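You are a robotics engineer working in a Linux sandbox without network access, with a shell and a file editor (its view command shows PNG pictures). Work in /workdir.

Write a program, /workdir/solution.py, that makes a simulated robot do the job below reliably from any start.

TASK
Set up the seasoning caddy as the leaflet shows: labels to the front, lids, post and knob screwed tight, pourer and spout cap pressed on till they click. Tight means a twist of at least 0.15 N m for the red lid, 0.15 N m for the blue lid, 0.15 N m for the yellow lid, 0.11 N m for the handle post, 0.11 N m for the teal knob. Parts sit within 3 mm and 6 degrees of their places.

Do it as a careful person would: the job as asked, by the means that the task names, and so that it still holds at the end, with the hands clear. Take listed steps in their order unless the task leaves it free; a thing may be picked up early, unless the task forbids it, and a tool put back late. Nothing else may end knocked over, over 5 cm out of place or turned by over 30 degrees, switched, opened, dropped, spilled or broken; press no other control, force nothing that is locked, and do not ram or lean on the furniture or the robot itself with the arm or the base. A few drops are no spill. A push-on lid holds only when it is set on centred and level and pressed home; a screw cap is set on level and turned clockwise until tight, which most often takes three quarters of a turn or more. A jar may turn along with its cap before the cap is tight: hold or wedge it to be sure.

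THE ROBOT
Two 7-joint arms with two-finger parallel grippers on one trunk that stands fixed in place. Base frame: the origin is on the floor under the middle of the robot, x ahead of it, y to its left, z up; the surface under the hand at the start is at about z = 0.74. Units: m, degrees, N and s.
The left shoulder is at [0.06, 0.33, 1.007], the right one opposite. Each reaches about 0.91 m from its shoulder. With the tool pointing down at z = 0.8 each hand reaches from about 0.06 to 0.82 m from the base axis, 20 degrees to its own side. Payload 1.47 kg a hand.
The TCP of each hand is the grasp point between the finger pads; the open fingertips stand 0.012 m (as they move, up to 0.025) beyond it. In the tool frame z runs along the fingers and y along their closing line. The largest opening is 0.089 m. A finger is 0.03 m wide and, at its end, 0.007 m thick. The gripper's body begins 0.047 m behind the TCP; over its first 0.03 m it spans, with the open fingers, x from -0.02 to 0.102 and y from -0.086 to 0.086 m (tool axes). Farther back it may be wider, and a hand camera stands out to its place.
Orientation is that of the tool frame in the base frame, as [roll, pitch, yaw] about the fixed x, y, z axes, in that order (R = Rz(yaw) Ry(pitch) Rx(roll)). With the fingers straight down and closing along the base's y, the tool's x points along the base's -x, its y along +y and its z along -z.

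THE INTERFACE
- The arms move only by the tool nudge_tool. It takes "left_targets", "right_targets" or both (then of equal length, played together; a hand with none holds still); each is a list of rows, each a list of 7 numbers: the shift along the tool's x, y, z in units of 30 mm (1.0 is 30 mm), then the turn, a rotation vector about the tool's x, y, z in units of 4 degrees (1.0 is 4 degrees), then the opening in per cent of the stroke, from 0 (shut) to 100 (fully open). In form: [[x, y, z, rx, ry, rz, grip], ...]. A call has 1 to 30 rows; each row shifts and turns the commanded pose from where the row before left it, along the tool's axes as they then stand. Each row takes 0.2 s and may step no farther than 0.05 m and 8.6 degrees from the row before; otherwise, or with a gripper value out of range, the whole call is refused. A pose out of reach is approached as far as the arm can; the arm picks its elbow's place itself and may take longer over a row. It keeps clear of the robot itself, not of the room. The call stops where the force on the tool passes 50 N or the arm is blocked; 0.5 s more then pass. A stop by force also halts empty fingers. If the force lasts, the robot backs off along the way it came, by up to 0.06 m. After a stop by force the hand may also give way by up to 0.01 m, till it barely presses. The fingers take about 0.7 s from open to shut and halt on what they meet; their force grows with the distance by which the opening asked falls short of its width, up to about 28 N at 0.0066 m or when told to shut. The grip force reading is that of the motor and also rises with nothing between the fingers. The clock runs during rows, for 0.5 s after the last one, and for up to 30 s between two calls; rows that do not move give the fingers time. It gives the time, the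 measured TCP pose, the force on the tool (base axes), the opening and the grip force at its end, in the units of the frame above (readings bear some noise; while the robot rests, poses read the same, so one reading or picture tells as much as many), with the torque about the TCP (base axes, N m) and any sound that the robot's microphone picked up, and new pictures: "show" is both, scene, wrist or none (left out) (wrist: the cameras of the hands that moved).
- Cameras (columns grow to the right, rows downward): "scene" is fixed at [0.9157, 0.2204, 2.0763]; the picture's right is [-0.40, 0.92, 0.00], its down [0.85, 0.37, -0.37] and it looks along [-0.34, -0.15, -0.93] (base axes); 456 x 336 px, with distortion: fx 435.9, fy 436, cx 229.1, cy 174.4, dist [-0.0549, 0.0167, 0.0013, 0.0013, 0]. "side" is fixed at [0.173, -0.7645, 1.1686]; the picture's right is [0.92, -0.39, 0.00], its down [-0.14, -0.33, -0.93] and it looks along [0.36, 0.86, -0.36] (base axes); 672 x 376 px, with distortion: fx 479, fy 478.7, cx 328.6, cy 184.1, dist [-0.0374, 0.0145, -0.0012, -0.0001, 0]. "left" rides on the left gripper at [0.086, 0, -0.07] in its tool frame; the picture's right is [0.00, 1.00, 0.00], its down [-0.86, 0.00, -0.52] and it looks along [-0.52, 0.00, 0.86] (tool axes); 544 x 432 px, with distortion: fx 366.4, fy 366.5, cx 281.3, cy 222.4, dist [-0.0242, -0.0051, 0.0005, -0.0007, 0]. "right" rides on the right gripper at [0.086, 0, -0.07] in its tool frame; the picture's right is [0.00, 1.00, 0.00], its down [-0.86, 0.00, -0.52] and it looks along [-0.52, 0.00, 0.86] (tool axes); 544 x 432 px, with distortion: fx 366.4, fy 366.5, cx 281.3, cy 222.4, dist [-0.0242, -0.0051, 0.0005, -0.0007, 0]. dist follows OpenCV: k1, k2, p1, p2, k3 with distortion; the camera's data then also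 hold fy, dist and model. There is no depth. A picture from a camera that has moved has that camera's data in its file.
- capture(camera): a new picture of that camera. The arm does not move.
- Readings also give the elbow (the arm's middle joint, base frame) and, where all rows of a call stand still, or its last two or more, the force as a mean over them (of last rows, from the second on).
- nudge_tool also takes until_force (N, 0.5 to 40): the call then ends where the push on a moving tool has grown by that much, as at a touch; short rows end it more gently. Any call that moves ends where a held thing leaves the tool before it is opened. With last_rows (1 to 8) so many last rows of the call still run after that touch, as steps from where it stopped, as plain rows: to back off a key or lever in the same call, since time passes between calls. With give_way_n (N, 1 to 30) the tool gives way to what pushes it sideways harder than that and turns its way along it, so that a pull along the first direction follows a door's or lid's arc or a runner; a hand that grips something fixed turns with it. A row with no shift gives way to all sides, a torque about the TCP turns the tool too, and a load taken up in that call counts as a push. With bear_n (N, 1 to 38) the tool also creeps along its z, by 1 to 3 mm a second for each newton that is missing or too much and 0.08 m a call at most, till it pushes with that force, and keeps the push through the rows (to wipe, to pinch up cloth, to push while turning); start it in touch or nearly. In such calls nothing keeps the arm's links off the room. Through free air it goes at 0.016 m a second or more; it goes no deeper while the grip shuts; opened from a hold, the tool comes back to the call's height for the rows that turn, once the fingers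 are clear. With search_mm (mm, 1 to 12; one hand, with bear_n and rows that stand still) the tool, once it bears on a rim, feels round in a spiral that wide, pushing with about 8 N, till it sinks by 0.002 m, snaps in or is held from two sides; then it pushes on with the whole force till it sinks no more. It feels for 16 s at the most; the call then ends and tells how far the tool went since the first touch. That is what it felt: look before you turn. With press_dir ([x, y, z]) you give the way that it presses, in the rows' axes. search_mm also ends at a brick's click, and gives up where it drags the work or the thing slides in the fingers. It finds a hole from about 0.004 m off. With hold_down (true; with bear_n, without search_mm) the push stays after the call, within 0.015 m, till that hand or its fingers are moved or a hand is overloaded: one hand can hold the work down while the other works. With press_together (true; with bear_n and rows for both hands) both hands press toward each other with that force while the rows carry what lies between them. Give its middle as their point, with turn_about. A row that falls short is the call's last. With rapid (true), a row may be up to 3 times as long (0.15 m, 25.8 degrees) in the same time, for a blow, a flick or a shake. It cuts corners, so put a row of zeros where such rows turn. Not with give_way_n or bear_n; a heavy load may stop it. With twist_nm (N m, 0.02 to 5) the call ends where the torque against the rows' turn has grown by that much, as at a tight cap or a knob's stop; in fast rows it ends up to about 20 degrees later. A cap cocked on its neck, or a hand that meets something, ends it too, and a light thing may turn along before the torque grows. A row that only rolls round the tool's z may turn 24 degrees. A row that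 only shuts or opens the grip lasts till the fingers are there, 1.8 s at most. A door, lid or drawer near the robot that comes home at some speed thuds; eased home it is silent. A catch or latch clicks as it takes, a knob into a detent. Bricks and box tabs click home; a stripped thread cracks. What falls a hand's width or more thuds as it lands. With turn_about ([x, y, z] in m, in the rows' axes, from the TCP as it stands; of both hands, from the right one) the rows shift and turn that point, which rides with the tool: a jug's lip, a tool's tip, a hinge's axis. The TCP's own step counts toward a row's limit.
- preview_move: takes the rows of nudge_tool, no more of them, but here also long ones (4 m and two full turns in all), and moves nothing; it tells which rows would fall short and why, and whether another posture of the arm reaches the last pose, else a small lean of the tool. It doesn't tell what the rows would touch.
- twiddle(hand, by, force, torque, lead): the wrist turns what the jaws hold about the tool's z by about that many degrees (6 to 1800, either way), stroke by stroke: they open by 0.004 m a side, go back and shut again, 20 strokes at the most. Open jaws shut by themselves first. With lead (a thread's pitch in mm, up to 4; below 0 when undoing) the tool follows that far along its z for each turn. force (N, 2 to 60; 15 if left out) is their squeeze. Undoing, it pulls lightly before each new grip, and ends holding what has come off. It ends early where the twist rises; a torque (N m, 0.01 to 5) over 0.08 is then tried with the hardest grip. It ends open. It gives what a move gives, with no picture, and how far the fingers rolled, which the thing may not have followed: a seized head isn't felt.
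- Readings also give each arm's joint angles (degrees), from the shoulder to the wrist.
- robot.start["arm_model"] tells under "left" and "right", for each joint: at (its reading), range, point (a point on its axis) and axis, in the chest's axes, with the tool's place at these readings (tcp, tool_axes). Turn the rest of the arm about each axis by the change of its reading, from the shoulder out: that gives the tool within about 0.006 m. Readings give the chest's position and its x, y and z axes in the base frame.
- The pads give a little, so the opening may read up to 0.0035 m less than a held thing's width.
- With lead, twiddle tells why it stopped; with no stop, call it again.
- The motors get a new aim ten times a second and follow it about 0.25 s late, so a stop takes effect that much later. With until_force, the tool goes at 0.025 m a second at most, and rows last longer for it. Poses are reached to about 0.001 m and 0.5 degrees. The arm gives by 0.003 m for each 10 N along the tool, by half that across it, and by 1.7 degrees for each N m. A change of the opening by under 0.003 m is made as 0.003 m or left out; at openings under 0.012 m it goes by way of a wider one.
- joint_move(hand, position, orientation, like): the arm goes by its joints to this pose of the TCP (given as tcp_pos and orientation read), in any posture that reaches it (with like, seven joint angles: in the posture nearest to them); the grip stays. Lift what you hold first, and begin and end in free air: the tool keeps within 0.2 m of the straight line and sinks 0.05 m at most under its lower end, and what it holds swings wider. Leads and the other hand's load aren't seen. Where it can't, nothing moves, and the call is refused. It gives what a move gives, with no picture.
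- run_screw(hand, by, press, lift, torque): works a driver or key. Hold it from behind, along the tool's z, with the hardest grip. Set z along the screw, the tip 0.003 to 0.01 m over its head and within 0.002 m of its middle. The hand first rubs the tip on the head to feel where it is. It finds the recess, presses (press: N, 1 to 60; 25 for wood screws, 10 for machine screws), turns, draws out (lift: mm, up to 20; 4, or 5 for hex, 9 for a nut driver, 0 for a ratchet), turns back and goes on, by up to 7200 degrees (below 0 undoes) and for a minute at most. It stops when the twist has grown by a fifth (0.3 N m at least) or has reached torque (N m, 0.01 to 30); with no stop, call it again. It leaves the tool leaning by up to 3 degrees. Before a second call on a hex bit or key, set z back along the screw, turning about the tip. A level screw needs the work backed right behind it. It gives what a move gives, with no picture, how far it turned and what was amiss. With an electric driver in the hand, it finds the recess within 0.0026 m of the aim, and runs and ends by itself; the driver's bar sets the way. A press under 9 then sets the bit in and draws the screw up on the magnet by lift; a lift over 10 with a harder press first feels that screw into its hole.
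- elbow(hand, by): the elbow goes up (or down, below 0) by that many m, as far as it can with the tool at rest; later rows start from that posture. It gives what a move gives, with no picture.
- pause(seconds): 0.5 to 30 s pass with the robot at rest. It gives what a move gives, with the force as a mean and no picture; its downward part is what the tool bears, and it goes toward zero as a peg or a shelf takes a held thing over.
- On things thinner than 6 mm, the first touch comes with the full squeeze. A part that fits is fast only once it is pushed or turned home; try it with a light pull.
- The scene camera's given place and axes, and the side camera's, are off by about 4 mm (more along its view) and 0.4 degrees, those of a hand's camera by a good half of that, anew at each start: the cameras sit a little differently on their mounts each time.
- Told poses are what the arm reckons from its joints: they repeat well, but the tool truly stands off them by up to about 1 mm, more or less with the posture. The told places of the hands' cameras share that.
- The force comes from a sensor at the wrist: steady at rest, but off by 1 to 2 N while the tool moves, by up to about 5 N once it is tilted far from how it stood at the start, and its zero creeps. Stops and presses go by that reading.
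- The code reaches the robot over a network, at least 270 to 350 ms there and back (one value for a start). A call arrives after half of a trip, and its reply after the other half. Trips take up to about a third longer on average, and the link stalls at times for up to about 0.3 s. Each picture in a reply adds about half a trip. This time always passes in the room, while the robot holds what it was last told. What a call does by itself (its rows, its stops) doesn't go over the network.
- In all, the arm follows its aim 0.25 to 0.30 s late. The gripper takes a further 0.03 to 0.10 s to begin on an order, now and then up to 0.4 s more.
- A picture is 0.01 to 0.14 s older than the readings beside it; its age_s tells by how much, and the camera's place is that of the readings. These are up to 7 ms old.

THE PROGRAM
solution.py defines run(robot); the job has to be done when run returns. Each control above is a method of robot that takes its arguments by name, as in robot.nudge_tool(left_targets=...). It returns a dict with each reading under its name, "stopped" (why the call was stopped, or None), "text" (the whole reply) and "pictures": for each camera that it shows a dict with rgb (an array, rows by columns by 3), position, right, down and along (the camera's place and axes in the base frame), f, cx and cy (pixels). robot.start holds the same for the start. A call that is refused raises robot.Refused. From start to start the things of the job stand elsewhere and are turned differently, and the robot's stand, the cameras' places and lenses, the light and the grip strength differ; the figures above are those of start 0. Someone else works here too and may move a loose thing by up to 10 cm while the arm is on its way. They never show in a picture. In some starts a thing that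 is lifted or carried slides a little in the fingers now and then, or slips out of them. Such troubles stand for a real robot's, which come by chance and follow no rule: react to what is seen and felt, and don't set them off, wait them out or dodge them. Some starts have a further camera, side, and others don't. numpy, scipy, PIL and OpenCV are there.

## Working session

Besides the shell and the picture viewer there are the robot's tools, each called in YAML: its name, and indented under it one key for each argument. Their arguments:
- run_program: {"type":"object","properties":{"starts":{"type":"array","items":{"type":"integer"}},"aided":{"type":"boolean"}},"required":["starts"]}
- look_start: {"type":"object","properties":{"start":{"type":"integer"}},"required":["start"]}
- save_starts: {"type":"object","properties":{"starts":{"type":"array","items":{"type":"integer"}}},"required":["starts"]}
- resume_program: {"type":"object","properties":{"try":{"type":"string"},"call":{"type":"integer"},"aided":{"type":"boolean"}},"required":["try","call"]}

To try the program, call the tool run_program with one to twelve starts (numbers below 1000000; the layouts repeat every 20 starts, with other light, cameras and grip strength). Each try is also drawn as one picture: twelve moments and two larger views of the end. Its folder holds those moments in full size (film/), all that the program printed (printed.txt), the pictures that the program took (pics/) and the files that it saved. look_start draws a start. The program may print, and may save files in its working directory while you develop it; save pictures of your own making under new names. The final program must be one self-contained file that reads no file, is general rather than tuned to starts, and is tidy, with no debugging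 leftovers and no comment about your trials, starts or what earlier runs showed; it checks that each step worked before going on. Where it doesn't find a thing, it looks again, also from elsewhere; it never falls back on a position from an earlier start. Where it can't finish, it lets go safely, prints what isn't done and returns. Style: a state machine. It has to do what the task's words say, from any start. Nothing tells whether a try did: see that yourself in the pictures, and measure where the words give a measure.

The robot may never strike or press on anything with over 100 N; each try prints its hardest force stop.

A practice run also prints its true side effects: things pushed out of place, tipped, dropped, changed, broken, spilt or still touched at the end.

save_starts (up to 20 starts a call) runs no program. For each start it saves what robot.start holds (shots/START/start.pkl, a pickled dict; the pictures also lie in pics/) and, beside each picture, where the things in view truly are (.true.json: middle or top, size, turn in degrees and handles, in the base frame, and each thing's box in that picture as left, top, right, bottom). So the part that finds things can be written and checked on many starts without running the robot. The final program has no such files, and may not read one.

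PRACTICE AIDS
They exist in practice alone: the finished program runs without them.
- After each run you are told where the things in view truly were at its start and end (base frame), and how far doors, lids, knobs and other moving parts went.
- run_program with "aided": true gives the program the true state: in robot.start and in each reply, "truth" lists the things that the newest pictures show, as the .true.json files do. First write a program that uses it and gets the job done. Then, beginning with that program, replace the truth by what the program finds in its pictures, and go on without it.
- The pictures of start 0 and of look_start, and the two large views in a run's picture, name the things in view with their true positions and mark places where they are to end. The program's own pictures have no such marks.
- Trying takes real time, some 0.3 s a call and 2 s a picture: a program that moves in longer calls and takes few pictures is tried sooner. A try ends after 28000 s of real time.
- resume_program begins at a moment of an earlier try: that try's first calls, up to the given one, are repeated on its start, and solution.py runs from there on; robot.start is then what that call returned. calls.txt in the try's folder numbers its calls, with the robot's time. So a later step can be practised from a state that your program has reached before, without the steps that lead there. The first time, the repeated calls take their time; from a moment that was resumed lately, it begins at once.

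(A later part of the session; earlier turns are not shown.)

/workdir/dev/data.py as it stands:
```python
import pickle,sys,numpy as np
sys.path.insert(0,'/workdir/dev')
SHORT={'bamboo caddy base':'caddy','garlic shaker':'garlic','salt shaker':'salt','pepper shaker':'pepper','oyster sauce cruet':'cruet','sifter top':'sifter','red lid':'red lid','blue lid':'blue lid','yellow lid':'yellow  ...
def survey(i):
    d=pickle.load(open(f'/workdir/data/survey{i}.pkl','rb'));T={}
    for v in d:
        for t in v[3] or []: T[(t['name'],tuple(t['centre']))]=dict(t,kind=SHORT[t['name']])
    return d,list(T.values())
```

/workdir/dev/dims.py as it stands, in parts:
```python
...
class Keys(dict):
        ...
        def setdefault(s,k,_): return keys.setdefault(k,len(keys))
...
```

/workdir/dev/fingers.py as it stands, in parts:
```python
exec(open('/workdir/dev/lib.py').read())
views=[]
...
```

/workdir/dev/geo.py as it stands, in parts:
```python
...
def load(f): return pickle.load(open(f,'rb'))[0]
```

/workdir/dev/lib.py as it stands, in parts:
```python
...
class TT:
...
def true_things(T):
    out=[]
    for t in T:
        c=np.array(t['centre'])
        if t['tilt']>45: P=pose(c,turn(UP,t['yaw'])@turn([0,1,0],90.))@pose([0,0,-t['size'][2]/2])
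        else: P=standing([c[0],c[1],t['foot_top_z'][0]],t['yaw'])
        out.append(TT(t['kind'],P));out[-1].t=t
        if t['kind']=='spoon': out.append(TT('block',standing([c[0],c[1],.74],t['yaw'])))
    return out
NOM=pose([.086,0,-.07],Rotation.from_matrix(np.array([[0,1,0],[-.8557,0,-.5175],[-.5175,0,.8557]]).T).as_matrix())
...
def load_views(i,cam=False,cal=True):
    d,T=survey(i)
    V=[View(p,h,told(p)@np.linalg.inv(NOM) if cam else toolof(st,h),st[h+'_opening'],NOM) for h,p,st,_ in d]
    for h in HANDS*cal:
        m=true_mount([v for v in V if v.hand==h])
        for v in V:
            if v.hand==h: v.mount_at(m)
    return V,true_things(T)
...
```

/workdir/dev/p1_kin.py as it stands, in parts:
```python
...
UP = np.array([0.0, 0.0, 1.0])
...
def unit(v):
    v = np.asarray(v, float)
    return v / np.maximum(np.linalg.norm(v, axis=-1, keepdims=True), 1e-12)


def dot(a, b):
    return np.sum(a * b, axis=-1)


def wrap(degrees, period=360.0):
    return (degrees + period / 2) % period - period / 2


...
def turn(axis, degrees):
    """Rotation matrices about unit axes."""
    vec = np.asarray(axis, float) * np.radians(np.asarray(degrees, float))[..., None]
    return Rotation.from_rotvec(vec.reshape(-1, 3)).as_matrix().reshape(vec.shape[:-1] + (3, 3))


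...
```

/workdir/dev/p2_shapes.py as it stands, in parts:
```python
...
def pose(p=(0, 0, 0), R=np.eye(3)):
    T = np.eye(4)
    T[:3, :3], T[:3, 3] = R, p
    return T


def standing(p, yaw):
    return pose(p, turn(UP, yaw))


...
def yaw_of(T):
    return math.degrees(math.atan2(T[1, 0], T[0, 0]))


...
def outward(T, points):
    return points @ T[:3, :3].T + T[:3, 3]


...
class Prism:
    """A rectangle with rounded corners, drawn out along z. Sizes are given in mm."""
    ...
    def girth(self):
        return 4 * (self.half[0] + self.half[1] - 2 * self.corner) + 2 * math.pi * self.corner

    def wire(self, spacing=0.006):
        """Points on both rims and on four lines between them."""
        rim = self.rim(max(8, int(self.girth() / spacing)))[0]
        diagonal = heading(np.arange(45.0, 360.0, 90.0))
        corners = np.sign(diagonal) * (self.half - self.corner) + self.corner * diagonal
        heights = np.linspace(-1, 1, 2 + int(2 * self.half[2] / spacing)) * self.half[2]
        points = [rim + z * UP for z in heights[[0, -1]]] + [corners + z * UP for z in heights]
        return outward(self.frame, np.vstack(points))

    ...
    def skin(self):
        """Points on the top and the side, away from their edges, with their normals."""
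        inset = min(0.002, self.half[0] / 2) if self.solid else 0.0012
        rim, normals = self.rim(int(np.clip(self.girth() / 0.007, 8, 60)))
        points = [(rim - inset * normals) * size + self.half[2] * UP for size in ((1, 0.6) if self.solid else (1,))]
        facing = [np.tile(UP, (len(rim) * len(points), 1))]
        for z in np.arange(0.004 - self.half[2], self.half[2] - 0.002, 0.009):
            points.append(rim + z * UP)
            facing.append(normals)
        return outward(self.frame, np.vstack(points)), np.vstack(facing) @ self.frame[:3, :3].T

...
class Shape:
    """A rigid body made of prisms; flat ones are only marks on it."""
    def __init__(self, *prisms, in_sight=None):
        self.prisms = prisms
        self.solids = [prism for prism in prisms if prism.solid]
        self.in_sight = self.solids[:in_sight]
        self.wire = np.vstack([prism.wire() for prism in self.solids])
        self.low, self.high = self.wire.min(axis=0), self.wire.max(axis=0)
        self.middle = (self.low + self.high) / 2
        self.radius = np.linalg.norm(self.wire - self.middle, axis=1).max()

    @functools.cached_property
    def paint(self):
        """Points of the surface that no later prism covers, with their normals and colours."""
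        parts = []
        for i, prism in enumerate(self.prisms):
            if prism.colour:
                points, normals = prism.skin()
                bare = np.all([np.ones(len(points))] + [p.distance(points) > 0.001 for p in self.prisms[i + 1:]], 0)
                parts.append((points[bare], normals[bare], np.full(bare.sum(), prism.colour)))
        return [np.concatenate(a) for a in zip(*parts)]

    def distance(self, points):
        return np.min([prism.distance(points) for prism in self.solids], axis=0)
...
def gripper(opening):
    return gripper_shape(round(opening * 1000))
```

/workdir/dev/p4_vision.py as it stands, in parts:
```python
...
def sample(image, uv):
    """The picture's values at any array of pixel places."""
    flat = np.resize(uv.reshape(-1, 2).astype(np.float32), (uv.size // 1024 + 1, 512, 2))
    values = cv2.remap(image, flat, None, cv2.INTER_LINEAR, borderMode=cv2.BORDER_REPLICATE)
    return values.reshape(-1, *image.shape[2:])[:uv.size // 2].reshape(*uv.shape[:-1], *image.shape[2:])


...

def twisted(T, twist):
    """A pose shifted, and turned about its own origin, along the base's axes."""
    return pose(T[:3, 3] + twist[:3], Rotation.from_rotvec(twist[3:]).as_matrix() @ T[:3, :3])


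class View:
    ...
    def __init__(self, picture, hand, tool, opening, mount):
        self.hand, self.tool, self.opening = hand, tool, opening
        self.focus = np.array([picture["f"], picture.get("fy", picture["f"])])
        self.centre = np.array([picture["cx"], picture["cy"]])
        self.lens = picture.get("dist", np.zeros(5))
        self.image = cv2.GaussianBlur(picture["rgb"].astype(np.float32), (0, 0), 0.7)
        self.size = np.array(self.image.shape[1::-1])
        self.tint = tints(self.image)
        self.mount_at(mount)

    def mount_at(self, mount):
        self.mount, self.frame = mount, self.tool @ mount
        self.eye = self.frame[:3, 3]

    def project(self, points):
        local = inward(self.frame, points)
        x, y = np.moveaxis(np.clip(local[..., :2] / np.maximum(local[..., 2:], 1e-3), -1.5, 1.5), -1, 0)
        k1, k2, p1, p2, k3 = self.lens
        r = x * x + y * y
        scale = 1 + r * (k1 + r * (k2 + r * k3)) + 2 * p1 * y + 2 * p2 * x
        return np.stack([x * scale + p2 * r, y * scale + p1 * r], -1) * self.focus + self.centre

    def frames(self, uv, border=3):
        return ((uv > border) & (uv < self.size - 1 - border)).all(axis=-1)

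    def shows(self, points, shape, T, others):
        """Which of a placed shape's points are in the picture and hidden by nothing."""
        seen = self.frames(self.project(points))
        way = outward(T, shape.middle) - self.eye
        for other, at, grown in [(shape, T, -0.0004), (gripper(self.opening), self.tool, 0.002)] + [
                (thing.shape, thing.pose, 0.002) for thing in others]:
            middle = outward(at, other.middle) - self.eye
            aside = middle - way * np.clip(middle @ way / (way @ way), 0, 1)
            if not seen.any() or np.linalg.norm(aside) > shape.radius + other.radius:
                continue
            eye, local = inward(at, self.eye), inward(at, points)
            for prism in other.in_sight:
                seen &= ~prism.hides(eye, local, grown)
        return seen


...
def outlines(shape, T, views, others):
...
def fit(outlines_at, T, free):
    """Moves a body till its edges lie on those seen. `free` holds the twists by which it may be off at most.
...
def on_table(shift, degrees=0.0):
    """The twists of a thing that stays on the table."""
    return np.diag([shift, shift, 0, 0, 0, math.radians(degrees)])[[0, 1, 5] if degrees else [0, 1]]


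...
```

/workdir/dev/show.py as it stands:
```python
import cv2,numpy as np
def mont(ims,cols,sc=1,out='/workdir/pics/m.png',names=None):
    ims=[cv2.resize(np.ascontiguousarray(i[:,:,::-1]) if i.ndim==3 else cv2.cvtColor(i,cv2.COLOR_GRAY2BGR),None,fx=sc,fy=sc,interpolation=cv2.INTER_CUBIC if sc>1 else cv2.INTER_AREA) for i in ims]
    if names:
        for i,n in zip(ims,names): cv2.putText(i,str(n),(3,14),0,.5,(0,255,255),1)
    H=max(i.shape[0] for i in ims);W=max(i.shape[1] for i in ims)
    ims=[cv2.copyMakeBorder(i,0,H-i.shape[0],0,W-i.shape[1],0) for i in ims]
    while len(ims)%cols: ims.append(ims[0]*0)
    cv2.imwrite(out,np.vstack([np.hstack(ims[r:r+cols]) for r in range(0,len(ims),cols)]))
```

View /workdir/pics/m.png

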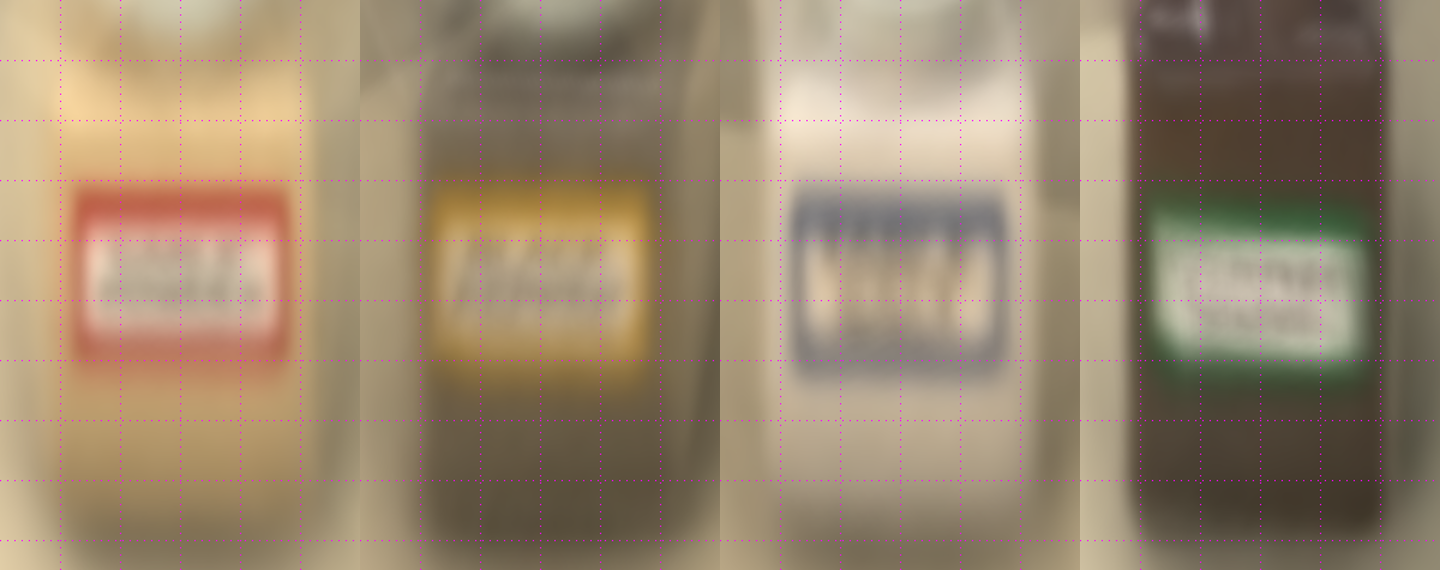

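```bash
cd /workdir; cat > dev/p3_kinds.py <<'EOF'


TABLE = 0.74
POCKETS = {"garlic": (-125, "red"), "salt": (-55, "blue"), "pepper": (55, "yellow"), "cruet": (125, "green")}
# Redness and blueness against the table, and the range of brightness against it, all on a log scale.
COLOURS = {"table": (0.0, 0.0, -0.2, 0.15), "red": (0.85, 0.08, -1.4, -0.2), "blue": (-0.28, 0.48, -1.35, -0.2),
           "yellow": (0.16, -0.75, -1.15, 0.05), "green": (-0.45, -0.25, -1.35, -0.3),
           "teal": (-0.75, 0.12, -1.3, 0.05), "wood": (0.19, -0.29, -1.1, 0.0), "black": (-0.02, 0.11, -3.0, -0.8),
           "white": (-0.045, 0.11, -0.4, 0.5), "glass": (-0.08, 0.09, -0.4, 0.35), "tan": (0.06, -0.08, -0.75, 0.0),
           "garlic": (0.065, -0.125, -0.7, 0.2), "salt": (-0.04, 0.1, -0.5, 0.45),
           "pepper": (0.0, 0.01, -1.1, -0.3), "sauce": (0.09, 0.02, -1.2, -0.45)}


def shaker(contents):
    return Shape(Prism(0, 67, 22.8, 3, colour=contents, edges="bst"), Prism(67, 85.5, 17.9, edges="st"),
                 Prism(85.5, 85.5, 18.7, colour="glass"), Prism(85.2, 85.2, 14.9, edges="t"),
                 Prism(85.6, 85.6, 11, colour=contents))


def lid(colour):
    return Shape(Prism(0, 22.5, 21.9, colour=colour, edges="bst"))


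SHAPES = {
    "caddy": Shape(Prism(0, 29.4, (159.8, 54.8), 2, colour="wood", edges="t"), Prism(30, 44, 4, at=(0, 20)),
                   Prism(30, 57.4, 11, at=(0, -34), edges="t"),
                   *(mark for x, colour in POCKETS.values() for mark in (
                       Prism(29.2, 29.2, 24, 0, (x, 0), edges="t"), Prism(30, 30, (25, 11), 0, (x, -41), colour, "t"),
                       Prism(30, 30, (22, 6.4), 0, (x, -41), edges="t")))),
    "garlic": shaker("garlic"), "salt": shaker("salt"), "pepper": shaker("pepper"),
    "cruet": Shape(Prism(0, 79, 22.7, 3, colour="sauce", edges="bs"), Prism(79, 94, 15, colour="sauce"),
                   Prism(94, 111.5, 12, colour="tan", edges="st"), Prism(111.7, 111.7, 8.9, edges="t")),
    "post": Shape(Prism(0, 129.8, 12.45, colour="wood", edges="bst"), Prism(130, 142, 4, edges="s")),
    "spoon": Shape(Prism(0, 87, 4.5, colour="teal", edges="s"),
                   Prism(-1, 5.7, 13.6, at=(0, 100), colour="teal", edges="t", facing_front=True)),
    "knob": Shape(Prism(0, 16, 12.9, colour="teal", edges="bs"), Prism(16.5, 30, 20.4, colour="teal", edges="bs"),
                  Prism(30, 34, 17.8, colour="teal", edges="t")),
    "pourer": Shape(Prism(0, 16.5, 15.9, colour="green", edges="bst"), Prism(16.5, 38, 4, edges="s")),
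    "red lid": lid("red"), "blue lid": lid("blue"), "yellow lid": lid("yellow"),
    "sifter": Shape(Prism(0, 7.5, 14), Prism(7.5, 16.3, 17.1, colour="white", edges="bst")),
    "cap": Shape(Prism(0, 21, 8.8, colour="black", edges="bst")),
}
# The turn about its own axis after which a thing's shape is the same again; the others are round.
PERIODS = {"caddy": 360, "spoon": 360, **dict.fromkeys(POCKETS, 90)}


class Thing:
    def __init__(self, kind, T):
        self.kind, self.shape, self.pose = kind, SHAPES[kind], T
EOF
python3 - <<'EOF'
s=open('dev/p2_shapes.py').read()
s=s.replace("inset = min(0.002, self.half[0] / 2) if self.solid else 0.0012","inset = min(0.0022, self.half[0] / 2)")
s=s.replace("for size in ((1, 0.6) if self.solid else (1,))]","for size in (1, 0.6)]")
s=s.replace('''        """Points of the surface that no later prism covers, with their normals and colours."""''','''        """For each coloured prism, the points of its surface that no later prism covers, and their normals."""''')
s=s.replace('''                parts.append((points[bare], normals[bare], np.full(bare.sum(), prism.colour)))
        return [np.concatenate(a) for a in zip(*parts)]''','''                parts.append((prism, points[bare], normals[bare]))
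        return parts''')
s=s.replace('''    def wire(self, spacing=0.006):
        """Points on both rims and on four lines between them."""
        rim = self.rim(max(8, int(self.girth() / spacing)))[0]''','''    @functools.cached_property
    def wire(self):
        """Points on both rims and on four lines between them."""
        spacing = 0.006
        rim = self.rim(max(8, int(self.girth() / spacing)))[0]''').replace("prism.wire()","prism.wire")
open('dev/p2_shapes.py','w').write(s)
s=open('dev/p4_vision.py').read()
s=s.replace('''def twisted(T''','''def likeness(tint, colour):
    """How well tints fit a colour, from 0 to 1; cameras differ in how strong they make it."""
    hue, (darkest, brightest) = np.array(COLOURS[colour][:2], np.float32), COLOURS[colour][2:]
    strength = np.clip(tint[..., :2] @ hue / (hue @ hue + 1e-9), 0.55, 1.4)
    spread = 0.03 + 0.12 * np.linalg.norm(hue)
    off = np.maximum(np.maximum(darkest - tint[..., 2], tint[..., 2] - brightest), 0) / 0.15
    like = np.exp(-0.5 * (np.sum((tint[..., :2] - strength[..., None] * hue) ** 2, axis=-1) / spread ** 2 + off ** 2))
    return like if colour == "table" else like * (1 - likeness(tint, "table"))


def twisted(T''')
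s=s.replace('''    def shows(self, points''','''    def depths(self, things):
        """For each pixel, the distance beyond which the fingers or one of these things hide everything."""
        depth = np.full(self.size[::-1], np.inf, np.float32)
        parts = [(np.linalg.norm(wire - self.eye, axis=1).max(), wire)
                 for shape, T in [(gripper(self.opening), self.tool)] + [(t.shape, t.pose) for t in things]
                 for wire in (outward(T, prism.wire) for prism in shape.in_sight)]
        for far, wire in sorted(parts, key=lambda part: -part[0]):
            hull = cv2.convexHull(np.rint(self.project(wire)).astype(np.int32))
            cv2.fillConvexPoly(depth, hull, float(far))
            cv2.polylines(depth, [hull], True, float(far), 7)
        return depth

    def lookup(self, image, points, outside):
        uv = self.project(points)
        column, row = np.moveaxis(np.clip(np.rint(uv), 0, self.size - 1).astype(int), -1, 0)
        return np.where(self.frames(uv), image[row, column], outside)

    def shows(self, points''')
s+='''

def agreement(shape, T, views, others):
    """How well the pictures show a placed shape's colours, from 0 to 1, and how many times over they show it."""
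    shares, shown = [], []
    for prism, points, normals in shape.paint:
        points, total, like = outward(T, points), 0.0, 0.0
        for view in views:
            facing = dot(normals @ T[:3, :3].T, unit(view.eye - points))
            weight = facing * (facing > 0.2) * view.shows(points, shape, T, others)
            like += weight @ likeness(sample(view.tint, view.project(points)), prism.colour)
            total += weight.sum()
        if total > 1:
            shares.append(like / total)
        shown.append(total / len(points))
    return np.mean(shares) if shares else 0.0, np.mean(shown)


def likely_places(kind, rest, views, others, low, high, count):
    """The poses on the table between two corners at which a kind's colours show best from above."""
    cell, shape = 0.003, SHAPES[kind]
    margin = math.ceil(shape.radius / cell) + 4
    xs, ys = (np.arange(a - margin * cell, b + margin * cell, cell) for a, b in zip(low, high))
    depths, layers = [view.depths(others) for view in views], []
    for prism, points, normals in shape.paint:
        inside = outward(rest, points[normals @ rest[2, :3] > 0.6])
        if len(inside) < 3:
            continue
        hull = cv2.convexHull(outward(rest, prism.wire)[:, :2].astype(np.float32))[:, 0]
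        around = np.linspace(hull, np.roll(hull, 1, axis=0), 4).reshape(-1, 2)
        around = around + 0.007 * unit(around - hull.mean(axis=0))
        grid = np.stack(np.broadcast_arrays(xs[:, None], ys, inside[:, 2].mean()), -1)
        like, seen = 0.0, 0.2
        for view, depth in zip(views, depths):
            free = view.lookup(depth, grid, 0) > np.linalg.norm(grid - view.eye, axis=-1)
            like, seen = like + free * view.lookup(view.likeness(prism.colour), grid, 0), seen + free
        layers.append((np.float32(like / seen), inside[:, :2], around))
    period = PERIODS.get(kind, 1) if rest[2, 2] > 0.5 else 360
    yaws, scores = np.arange(0.0, period, np.clip(0.6 / shape.radius, 3, 15)), []
    for yaw in yaws:
        score = 0.0
        for like, inside, around in layers:
            kernel = np.zeros((2 * margin + 1,) * 2, np.float32)
            for points, weight in ((inside, 1.0), (around, -0.8)):
                cells = np.rint((points - outward(rest, shape.middle)[:2]) @ turn(UP, yaw)[:2, :2].T / cell)
                np.add.at(kernel, tuple((cells.astype(int) + margin).T), weight / len(points))
            score = score + cv2.filter2D(like, -1, kernel)
        scores.append(score[margin:-margin, margin:-margin] / len(layers))
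    best, places = np.max(scores, axis=0), []
    for _ in range(count):
        i, j = np.unravel_index(best.argmax(), best.shape)
        if best[i, j] < 0.08:
            break
        centred = pose([*-outward(rest, shape.middle)[:2], 0]) @ rest
        yaw = yaws[np.argmax([score[i, j] for score in scores])]
        places.append((best[i, j], standing([xs[i + margin], ys[j + margin], 0], yaw) @ centred))
        best[max(i - 6, 0):i + 7, max(j - 6, 0):j + 7] = 0
    return places
'''
s=s.replace('''        self.mount_at(mount)

    def mount_at''','''        self.likeness = functools.lru_cache(maxsize=2)(functools.partial(likeness, self.tint))
        self.mount_at(mount)

    def mount_at''')
open('dev/p4_vision.py','w').write(s)
s=open('dev/lib.py').read()
s=s.replace("        if t['kind']=='spoon': out.append(TT('block',standing([c[0],c[1],.74],t['yaw'])))\n","")
open('dev/lib.py','w').write(s)
EOF
cat > /tmp/c.py <<'EOF'
exec(open('/workdir/dev/lib.py').read())
import time
R={}
for s in range(int(sys.argv[1]),int(sys.argv[2])):
    V,TH=load_views(s);known=[];t0=time.time()
    for kind in SHAPES:
        mine=[t for t in TH if t.kind==kind]
        rest=pose([0,0,.745 if kind=='spoon' else .74]) if mine[0].t['tilt']<45 else pose([0,0,.749],turn([0,1,0],90.))
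        P=likely_places(kind,rest,V,known,(.2,-.45),(.8,.58),len(mine)+2)
        for rank,(sc,T) in enumerate(P):
            err=min(np.linalg.norm(outward(T,t.shape.middle)-outward(t.pose,t.shape.middle)) for t in mine)
            dy=wrap(yaw_of(T)-yaw_of(mine[0].pose),PERIODS.get(kind,1))
            T2,sup=fit(lambda T:outlines(SHAPES[kind],T,V,known),T,on_table(.006,15 if kind!='caddy' else 3))
            ag,sh=agreement(SHAPES[kind],T2,V,known)
            R.setdefault((kind,err<.012),[]).append([sc,sup,ag,sh,err*1e3,abs(dy),rank])
        known+=mine
    print(s,round(time.time()-t0,1),end='; ')
print()
for (k,ok),v in R.items():
    v=np.array(v);print('%-11s'%k,ok,len(v),*(('min',v[:,:4].min(0),'max',v[:,4:].max(0)) if ok else ('max',v[:,:4].max(0),(v[:,1]*v[:,2]).max().round(2))),'prod min %.2f'%(v[:,1]*v[:,2]).min() if ok else '')
EOF
export OMP_NUM_THREADS=1 OPENBLAS_NUM_THREADS=1; python3 /tmp/c.py 0 20
```

```text
0 19.6; 1 17.9; 2 16.4; 3 17.3; 4 17.8; 5 19.5; 6 18.3; 7 17.6; 8 18.3; 9 19.4; 10 17.8; 11 18.9; 12 19.6; 13 17.9; 14 19.5; 15 19.4; 16 19.2; 17 20.4; 18 17.9; 19 17.4; 
caddy       True 20 min [0.44 0.3  0.65 3.52] max [3.61 1.8  0.  ] prod min 0.22
caddy       False 40 max [0.42 0.32 0.61 5.6 ] 0.19 
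garlic      True 20 min [0.43 0.2  0.65 1.38] max [ 5.39 43.72  0.  ] prod min 0.15
garlic      False 40 max [0.32 0.44 0.54 4.95] 0.2 
salt        True 20 min [0.35 0.26 0.65 0.95] max [ 4.24 17.53  1.  ] prod min 0.20
salt        False 40 max [0.46 0.51 0.89 4.81] 0.34 
pepper      False 41 max [0.34 0.33 0.56 1.22] 0.11 
cruet       True 18 min [0.26 0.21 0.32 0.47] max [10.05 27.33  2.  ] prod min 0.07
cruet       False 42 max [0.34 0.2  0.5  1.14] 0.05 
post        True 17 min [0.48 0.25 0.84 0.41] max [5.05 0.   2.  ] prod min 0.22
post        False 43 max [0.72 0.26 0.93 0.79] 0.13 
spoon       True 20 min [0.63 0.26 0.49 0.18] max [  8.03 179.16   2.  ] prod min 0.13
spoon       False 40 max [0.87 0.28 0.6  0.96] 0.07 
knob        True 20 min [0.74 0.24 0.79 0.98] max [4.07 0.   0.  ] prod min 0.22
knob        False 40 max [0.51 0.32 0.52 2.22] 0.07 
pourer      True 20 min [0.44 0.27 0.53 1.4 ] max [5.1 0.  0. ] prod min 0.17
pourer      False 40 max [0.34 0.46 0.36 1.74] 0.06 
red lid     True 20 min [0.57 0.28 0.75 1.57] max [5.39 0.   0.  ] prod min 0.21
red lid     False 40 max [0.29 0.51 0.61 3.88] 0.08 
blue lid    True 20 min [0.53 0.29 0.74 2.44] max [5. 0. 0.] prod min 0.25
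blue lid    False 40 max [0.45 0.37 0.59 3.97] 0.08 
yellow lid  True 20 min [0.7  0.26 0.87 1.7 ] max [5.1 0.  0. ] prod min 0.22
yellow lid  False 40 max [0.45 0.28 0.65 4.08] 0.12 
sifter      True 59 min [0.67 0.23 0.85 1.82] max [4.23 0.   2.  ] prod min 0.21
sifter      False 41 max [0.59 0.27 0.96 3.41] 0.21 
cap         True 20 min [0.58 0.27 0.43 0.54] max [7.45 0.   0.  ] prod min 0.12
cap         False 40 max [0.65 0.25 0.87 3.16] 0.17 
pepper      True 19 min [0.22 0.28 0.36 2.31] max [ 3.16 14.72  1.  ] prod min 0.12
```

```bash
cd /workdir
python3 - <<'EOF'
s=open('dev/p4_vision.py').read()
a=s.index('def likely_places')
s=s[:a]+'''def colour_layers(shape, rest):
    """Level cuts through a resting shape: colour, height, points inside and points just outside."""
    layers = []
    for prism, points, normals in shape.paint:
        wire, top = outward(rest, prism.wire), outward(rest, points[normals @ rest[2, :3] > 0.6])
        hull = cv2.convexHull(wire[:, :2].astype(np.float32))[:, 0]
        rim = np.linspace(hull, np.roll(hull, 1, axis=0), 4).reshape(-1, 2)
        centre = (hull.min(axis=0) + hull.max(axis=0)) / 2
        around = rim + 0.007 * unit(rim - centre)
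        if len(top) > 2:
            layers.append((prism.colour, top[:, 2].mean(), top[:, :2], around))
        for z in np.arange(wire[:, 2].min() + 0.015, wire[:, 2].max() - 0.025, 0.04):
            layers.append((prism.colour, z, centre + 0.7 * (rim - centre), around))
    return layers


def likely_places(kind, rest, views, others, low, high, count):
    """The poses on the table between two corners at which a kind's colours show best from above."""
    cell, shape = 0.003, SHAPES[kind]
    rest = pose([*-outward(rest, shape.middle)[:2], 0]) @ rest
    margin = math.ceil(shape.radius / cell) + 4
    xs, ys = (np.arange(a - margin * cell, b + margin * cell, cell) for a, b in zip(low, high))
    layers, maps = colour_layers(shape, rest), []
    for colour, z, _, _ in layers:
        grid = np.stack(np.broadcast_arrays(xs[:, None], ys, z), -1)
        maps.append(colour_map(colour, grid, views, others))
    period = PERIODS.get(kind, 1) if rest[2, 2] > 0.5 else 360
    yaws, scores = np.arange(0.0, period, np.clip(0.6 / shape.radius, 3, 15)), []
    for yaw in yaws:
        score = 0.0
        for like, (_, _, inside, around) in zip(maps, layers):
            kernel = np.zeros((2 * margin + 1,) * 2, np.float32)
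            for points, weight in ((inside, 1.0), (around, -0.8)):
                cells = np.rint(points @ turn(UP, yaw)[:2, :2].T / cell).astype(int) + margin
                np.add.at(kernel, tuple(cells.T), weight / len(points))
            score = score + cv2.filter2D(like, -1, kernel)
        scores.append(score[margin:-margin, margin:-margin] / len(layers))
    best, places = np.max(scores, axis=0), []
    while len(places) < count and best.max() > 0.08:
        i, j = np.unravel_index(best.argmax(), best.shape)
        yaw = yaws[np.argmax([score[i, j] for score in scores])]
        places.append((best[i, j], standing([xs[i + margin], ys[j + margin], 0], yaw) @ rest))
        best[max(i - 7, 0):i + 8, max(j - 7, 0):j + 8] = 0
    return places


def colour_map(colour, points, views, others):
    """How much each point shows a colour, over the views that have it in plain sight."""
    like, seen = 0.0, 0.5
    for view in views:
        at, inside = view.pixels(points)
        free = inside & (view.depths(others)[at] > np.linalg.norm(points - view.eye, axis=-1))
        like, seen = like + free * view.likeness(colour)[at], seen + free
    return np.float32(like / seen)
'''
a=s.index('    def lookup');b=s.index('    def shows(self')
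s=s[:a]+'''    def pixels(self, points):
        """Each point's row and column, and whether it is in the picture."""
        uv = self.project(points)
        column, row = np.moveaxis(np.clip(np.rint(uv), 0, self.size - 1).astype(int), -1, 0)
        return (row, column), self.frames(uv)

'''+s[b:]
s=s.replace('''        depth = np.full(self.size[::-1], np.inf, np.float32)
''','''        state = [thing.pose.tobytes() for thing in things]
        if self.drawn[0] == state:
            return self.drawn[1]
        depth = np.full(self.size[::-1], np.inf, np.float32)
        self.drawn = state, depth
''').replace('''        self.eye = self.frame[:3, 3]

    def project''','''        self.eye = self.frame[:3, 3]
        self.drawn = None, None

    def project''')
s=s.replace('''        self.likeness = functools.lru_cache(maxsize=2)(functools.partial(likeness, self.tint))
''','''        self.likeness = functools.lru_cache(maxsize=2)(functools.partial(likeness, self.tint))
''')
open('dev/p4_vision.py','w').write(s)
EOF
cat > dev/cands.py <<'EOF'
exec(open('/workdir/dev/lib.py').read())
import time
R=[]
for s in range(int(sys.argv[1]),int(sys.argv[2])):
    V,TH=load_views(s);known=[];t0=time.time()
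    for kind in SHAPES:
        mine=[t for t in TH if t.kind==kind]
        rest=pose([0,0,.745 if kind=='spoon' else .74]) if mine[0].t['tilt']<45 else pose([0,0,.749],turn([0,1,0],90.))
        P=likely_places(kind,rest,V,known,(.2,-.45),(.8,.58),len(mine)+3)
        for rank,(sc,T) in enumerate(P):
            T2,sup=max((fit(lambda T:outlines(SHAPES[kind],T,V,known),T@standing([0,0,0],a),on_table(.007,17 if kind!='caddy' else 3)) for a in ((0,30,60) if kind in POCKETS else (0,))),key=lambda r:r[1])
            err=min(np.linalg.norm(outward(T2,t.shape.middle)-outward(t.pose,t.shape.middle)) for t in mine)
            dy=wrap(yaw_of(T2)-yaw_of(mine[0].pose),PERIODS.get(kind,1))
            ag,sh=agreement(SHAPES[kind],T2,V,known)
            R.append((s,kind,[sc,sup,ag,sh,err*1e3,abs(dy),rank],T2))
        if kind=='caddy': known+=mine
    print(s,round(time.time()-t0,1),end='; ')
pickle.dump(R,open(f'/workdir/data/cands{sys.argv[1]}.pkl','wb'))
EOF
cat > /tmp/d.py <<'EOF'
import pickle,numpy as np
np.set_printoptions(precision=2,suppress=True,linewidth=170)
R=pickle.load(open('data/cands0.pkl','rb'))+pickle.load(open('data/cands10.pkl','rb'))
for k in dict.fromkeys(r[1] for r in R):
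    v=np.array([r[2] for r in R if r[1]==k]);ss=np.array([r[0] for r in R if r[1]==k]);ok=v[:,4]<10
    sc=(v[:,0]*v[:,1]*v[:,2])**(1/3)
    marg=[(sc[ok&(ss==s)].min() if (ok&(ss==s)).any() else 0)/max(sc[~ok&(ss==s)].max(initial=0),.01) for s in range(20)]
    print('%-11s'%k,ok.sum(),'true min',v[ok,:4].min(0),'max',v[ok,4:].max(0),'score %.2f..%.2f false %.2f'%(sc[ok].min(),sc[ok].max(),sc[~ok].max()),'weak',[(s,round(float(m),2)) for s,m in enumerate(marg) if m<1.15])
EOF
export OMP_NUM_THREADS=1 OPENBLAS_NUM_THREADS=1; python3 dev/cands.py 0 10 & python3 dev/cands.py 10 20; wait; echo; python3 /tmp/d.py
```

```text
10 28.1; 11 25.4; 12 25.2; 13 21.3; 14 22.7; 15 21.7; 16 23.2; 17 24.9; 18 27.0; 19 22.8; 0 26.9; 1 25.0; 2 23.1; 3 31.1; 4 26.5; 5 29.3; 6 26.4; 7 24.0; 8 23.2; 9 21.8; 
caddy       20 true min [0.42 0.3  0.65 3.52] max [3.1  0.53 0.  ] score 0.50..0.69 false 0.39 weak []
garlic      20 true min [0.38 0.25 0.62 1.42] max [3.4 9.8 0. ] score 0.41..0.63 false 0.38 weak []
salt        20 true min [0.28 0.27 0.65 0.95] max [ 2.43 10.91  0.  ] score 0.38..0.58 false 0.49 weak [(15, 1.14), (17, 1.09), (18, 1.12)]
pepper      20 true min [0.13 0.28 0.36 2.27] max [1.95 5.09 1.  ] score 0.24..0.42 false 0.31 weak [(0, 1.05), (3, 1.02), (4, 1.05), (9, 1.02), (13, 0.93), (16, 1.07), (18, 1.07)]
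cruet       22 true min [0.17 0.23 0.27 0.47] max [7.81 9.67 1.  ] score 0.25..0.46 false 0.25 weak []
post        20 true min [0.5  0.23 0.84 0.4 ] max [3.44 0.48 0.  ] score 0.48..0.66 false 0.36 weak []
spoon       20 true min [0.32 0.24 0.52 0.16] max [  3.05 172.43   1.  ] score 0.40..0.53 false 0.30 weak []
knob        20 true min [0.69 0.25 0.78 0.98] max [1.91 0.46 0.  ] score 0.54..0.68 false 0.26 weak []
pourer      20 true min [0.42 0.27 0.53 1.72] max [4.51 0.49 0.  ] score 0.44..0.61 false 0.26 weak []
red lid     20 true min [0.55 0.29 0.74 1.56] max [4.08 0.5  0.  ] score 0.49..0.70 false 0.25 weak []
blue lid    20 true min [0.51 0.29 0.74 2.43] max [2.29 0.47 0.  ] score 0.53..0.69 false 0.30 weak []
yellow lid  20 true min [0.66 0.26 0.87 1.7 ] max [3.15 0.49 0.  ] score 0.53..0.74 false 0.33 weak []
sifter      60 true min [0.45 0.23 0.55 1.82] max [3.3 0.5 4. ] score 0.47..0.77 false 0.47 weak [(17, 1.09)]
cap         20 true min [0.56 0.25 0.63 0.52] max [5.31 0.49 0.  ] score 0.47..0.70 false 0.47 weak []
```

```bash
cd /workdir && ls && wc -l dev/*.py
```

```text
data
dev
pics
runs
shots
solution.py
start0
tab.py
   40 dev/base0.py
   18 dev/cands.py
    8 dev/data.py
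   62 dev/dims.py
   52 dev/ex.py
   23 dev/fingers.py
   24 dev/geo.py
   25 dev/kin0.py
   39 dev/lib.py
   15 dev/mont.py
  152 dev/p1_kin.py
  174 dev/p2_shapes.py
   49 dev/p3_kinds.py
  285 dev/p4_vision.py
    9 dev/show.py
   36 dev/sph.py
   35 dev/survey0.py
    6 dev/truth.py
 1052 total
```

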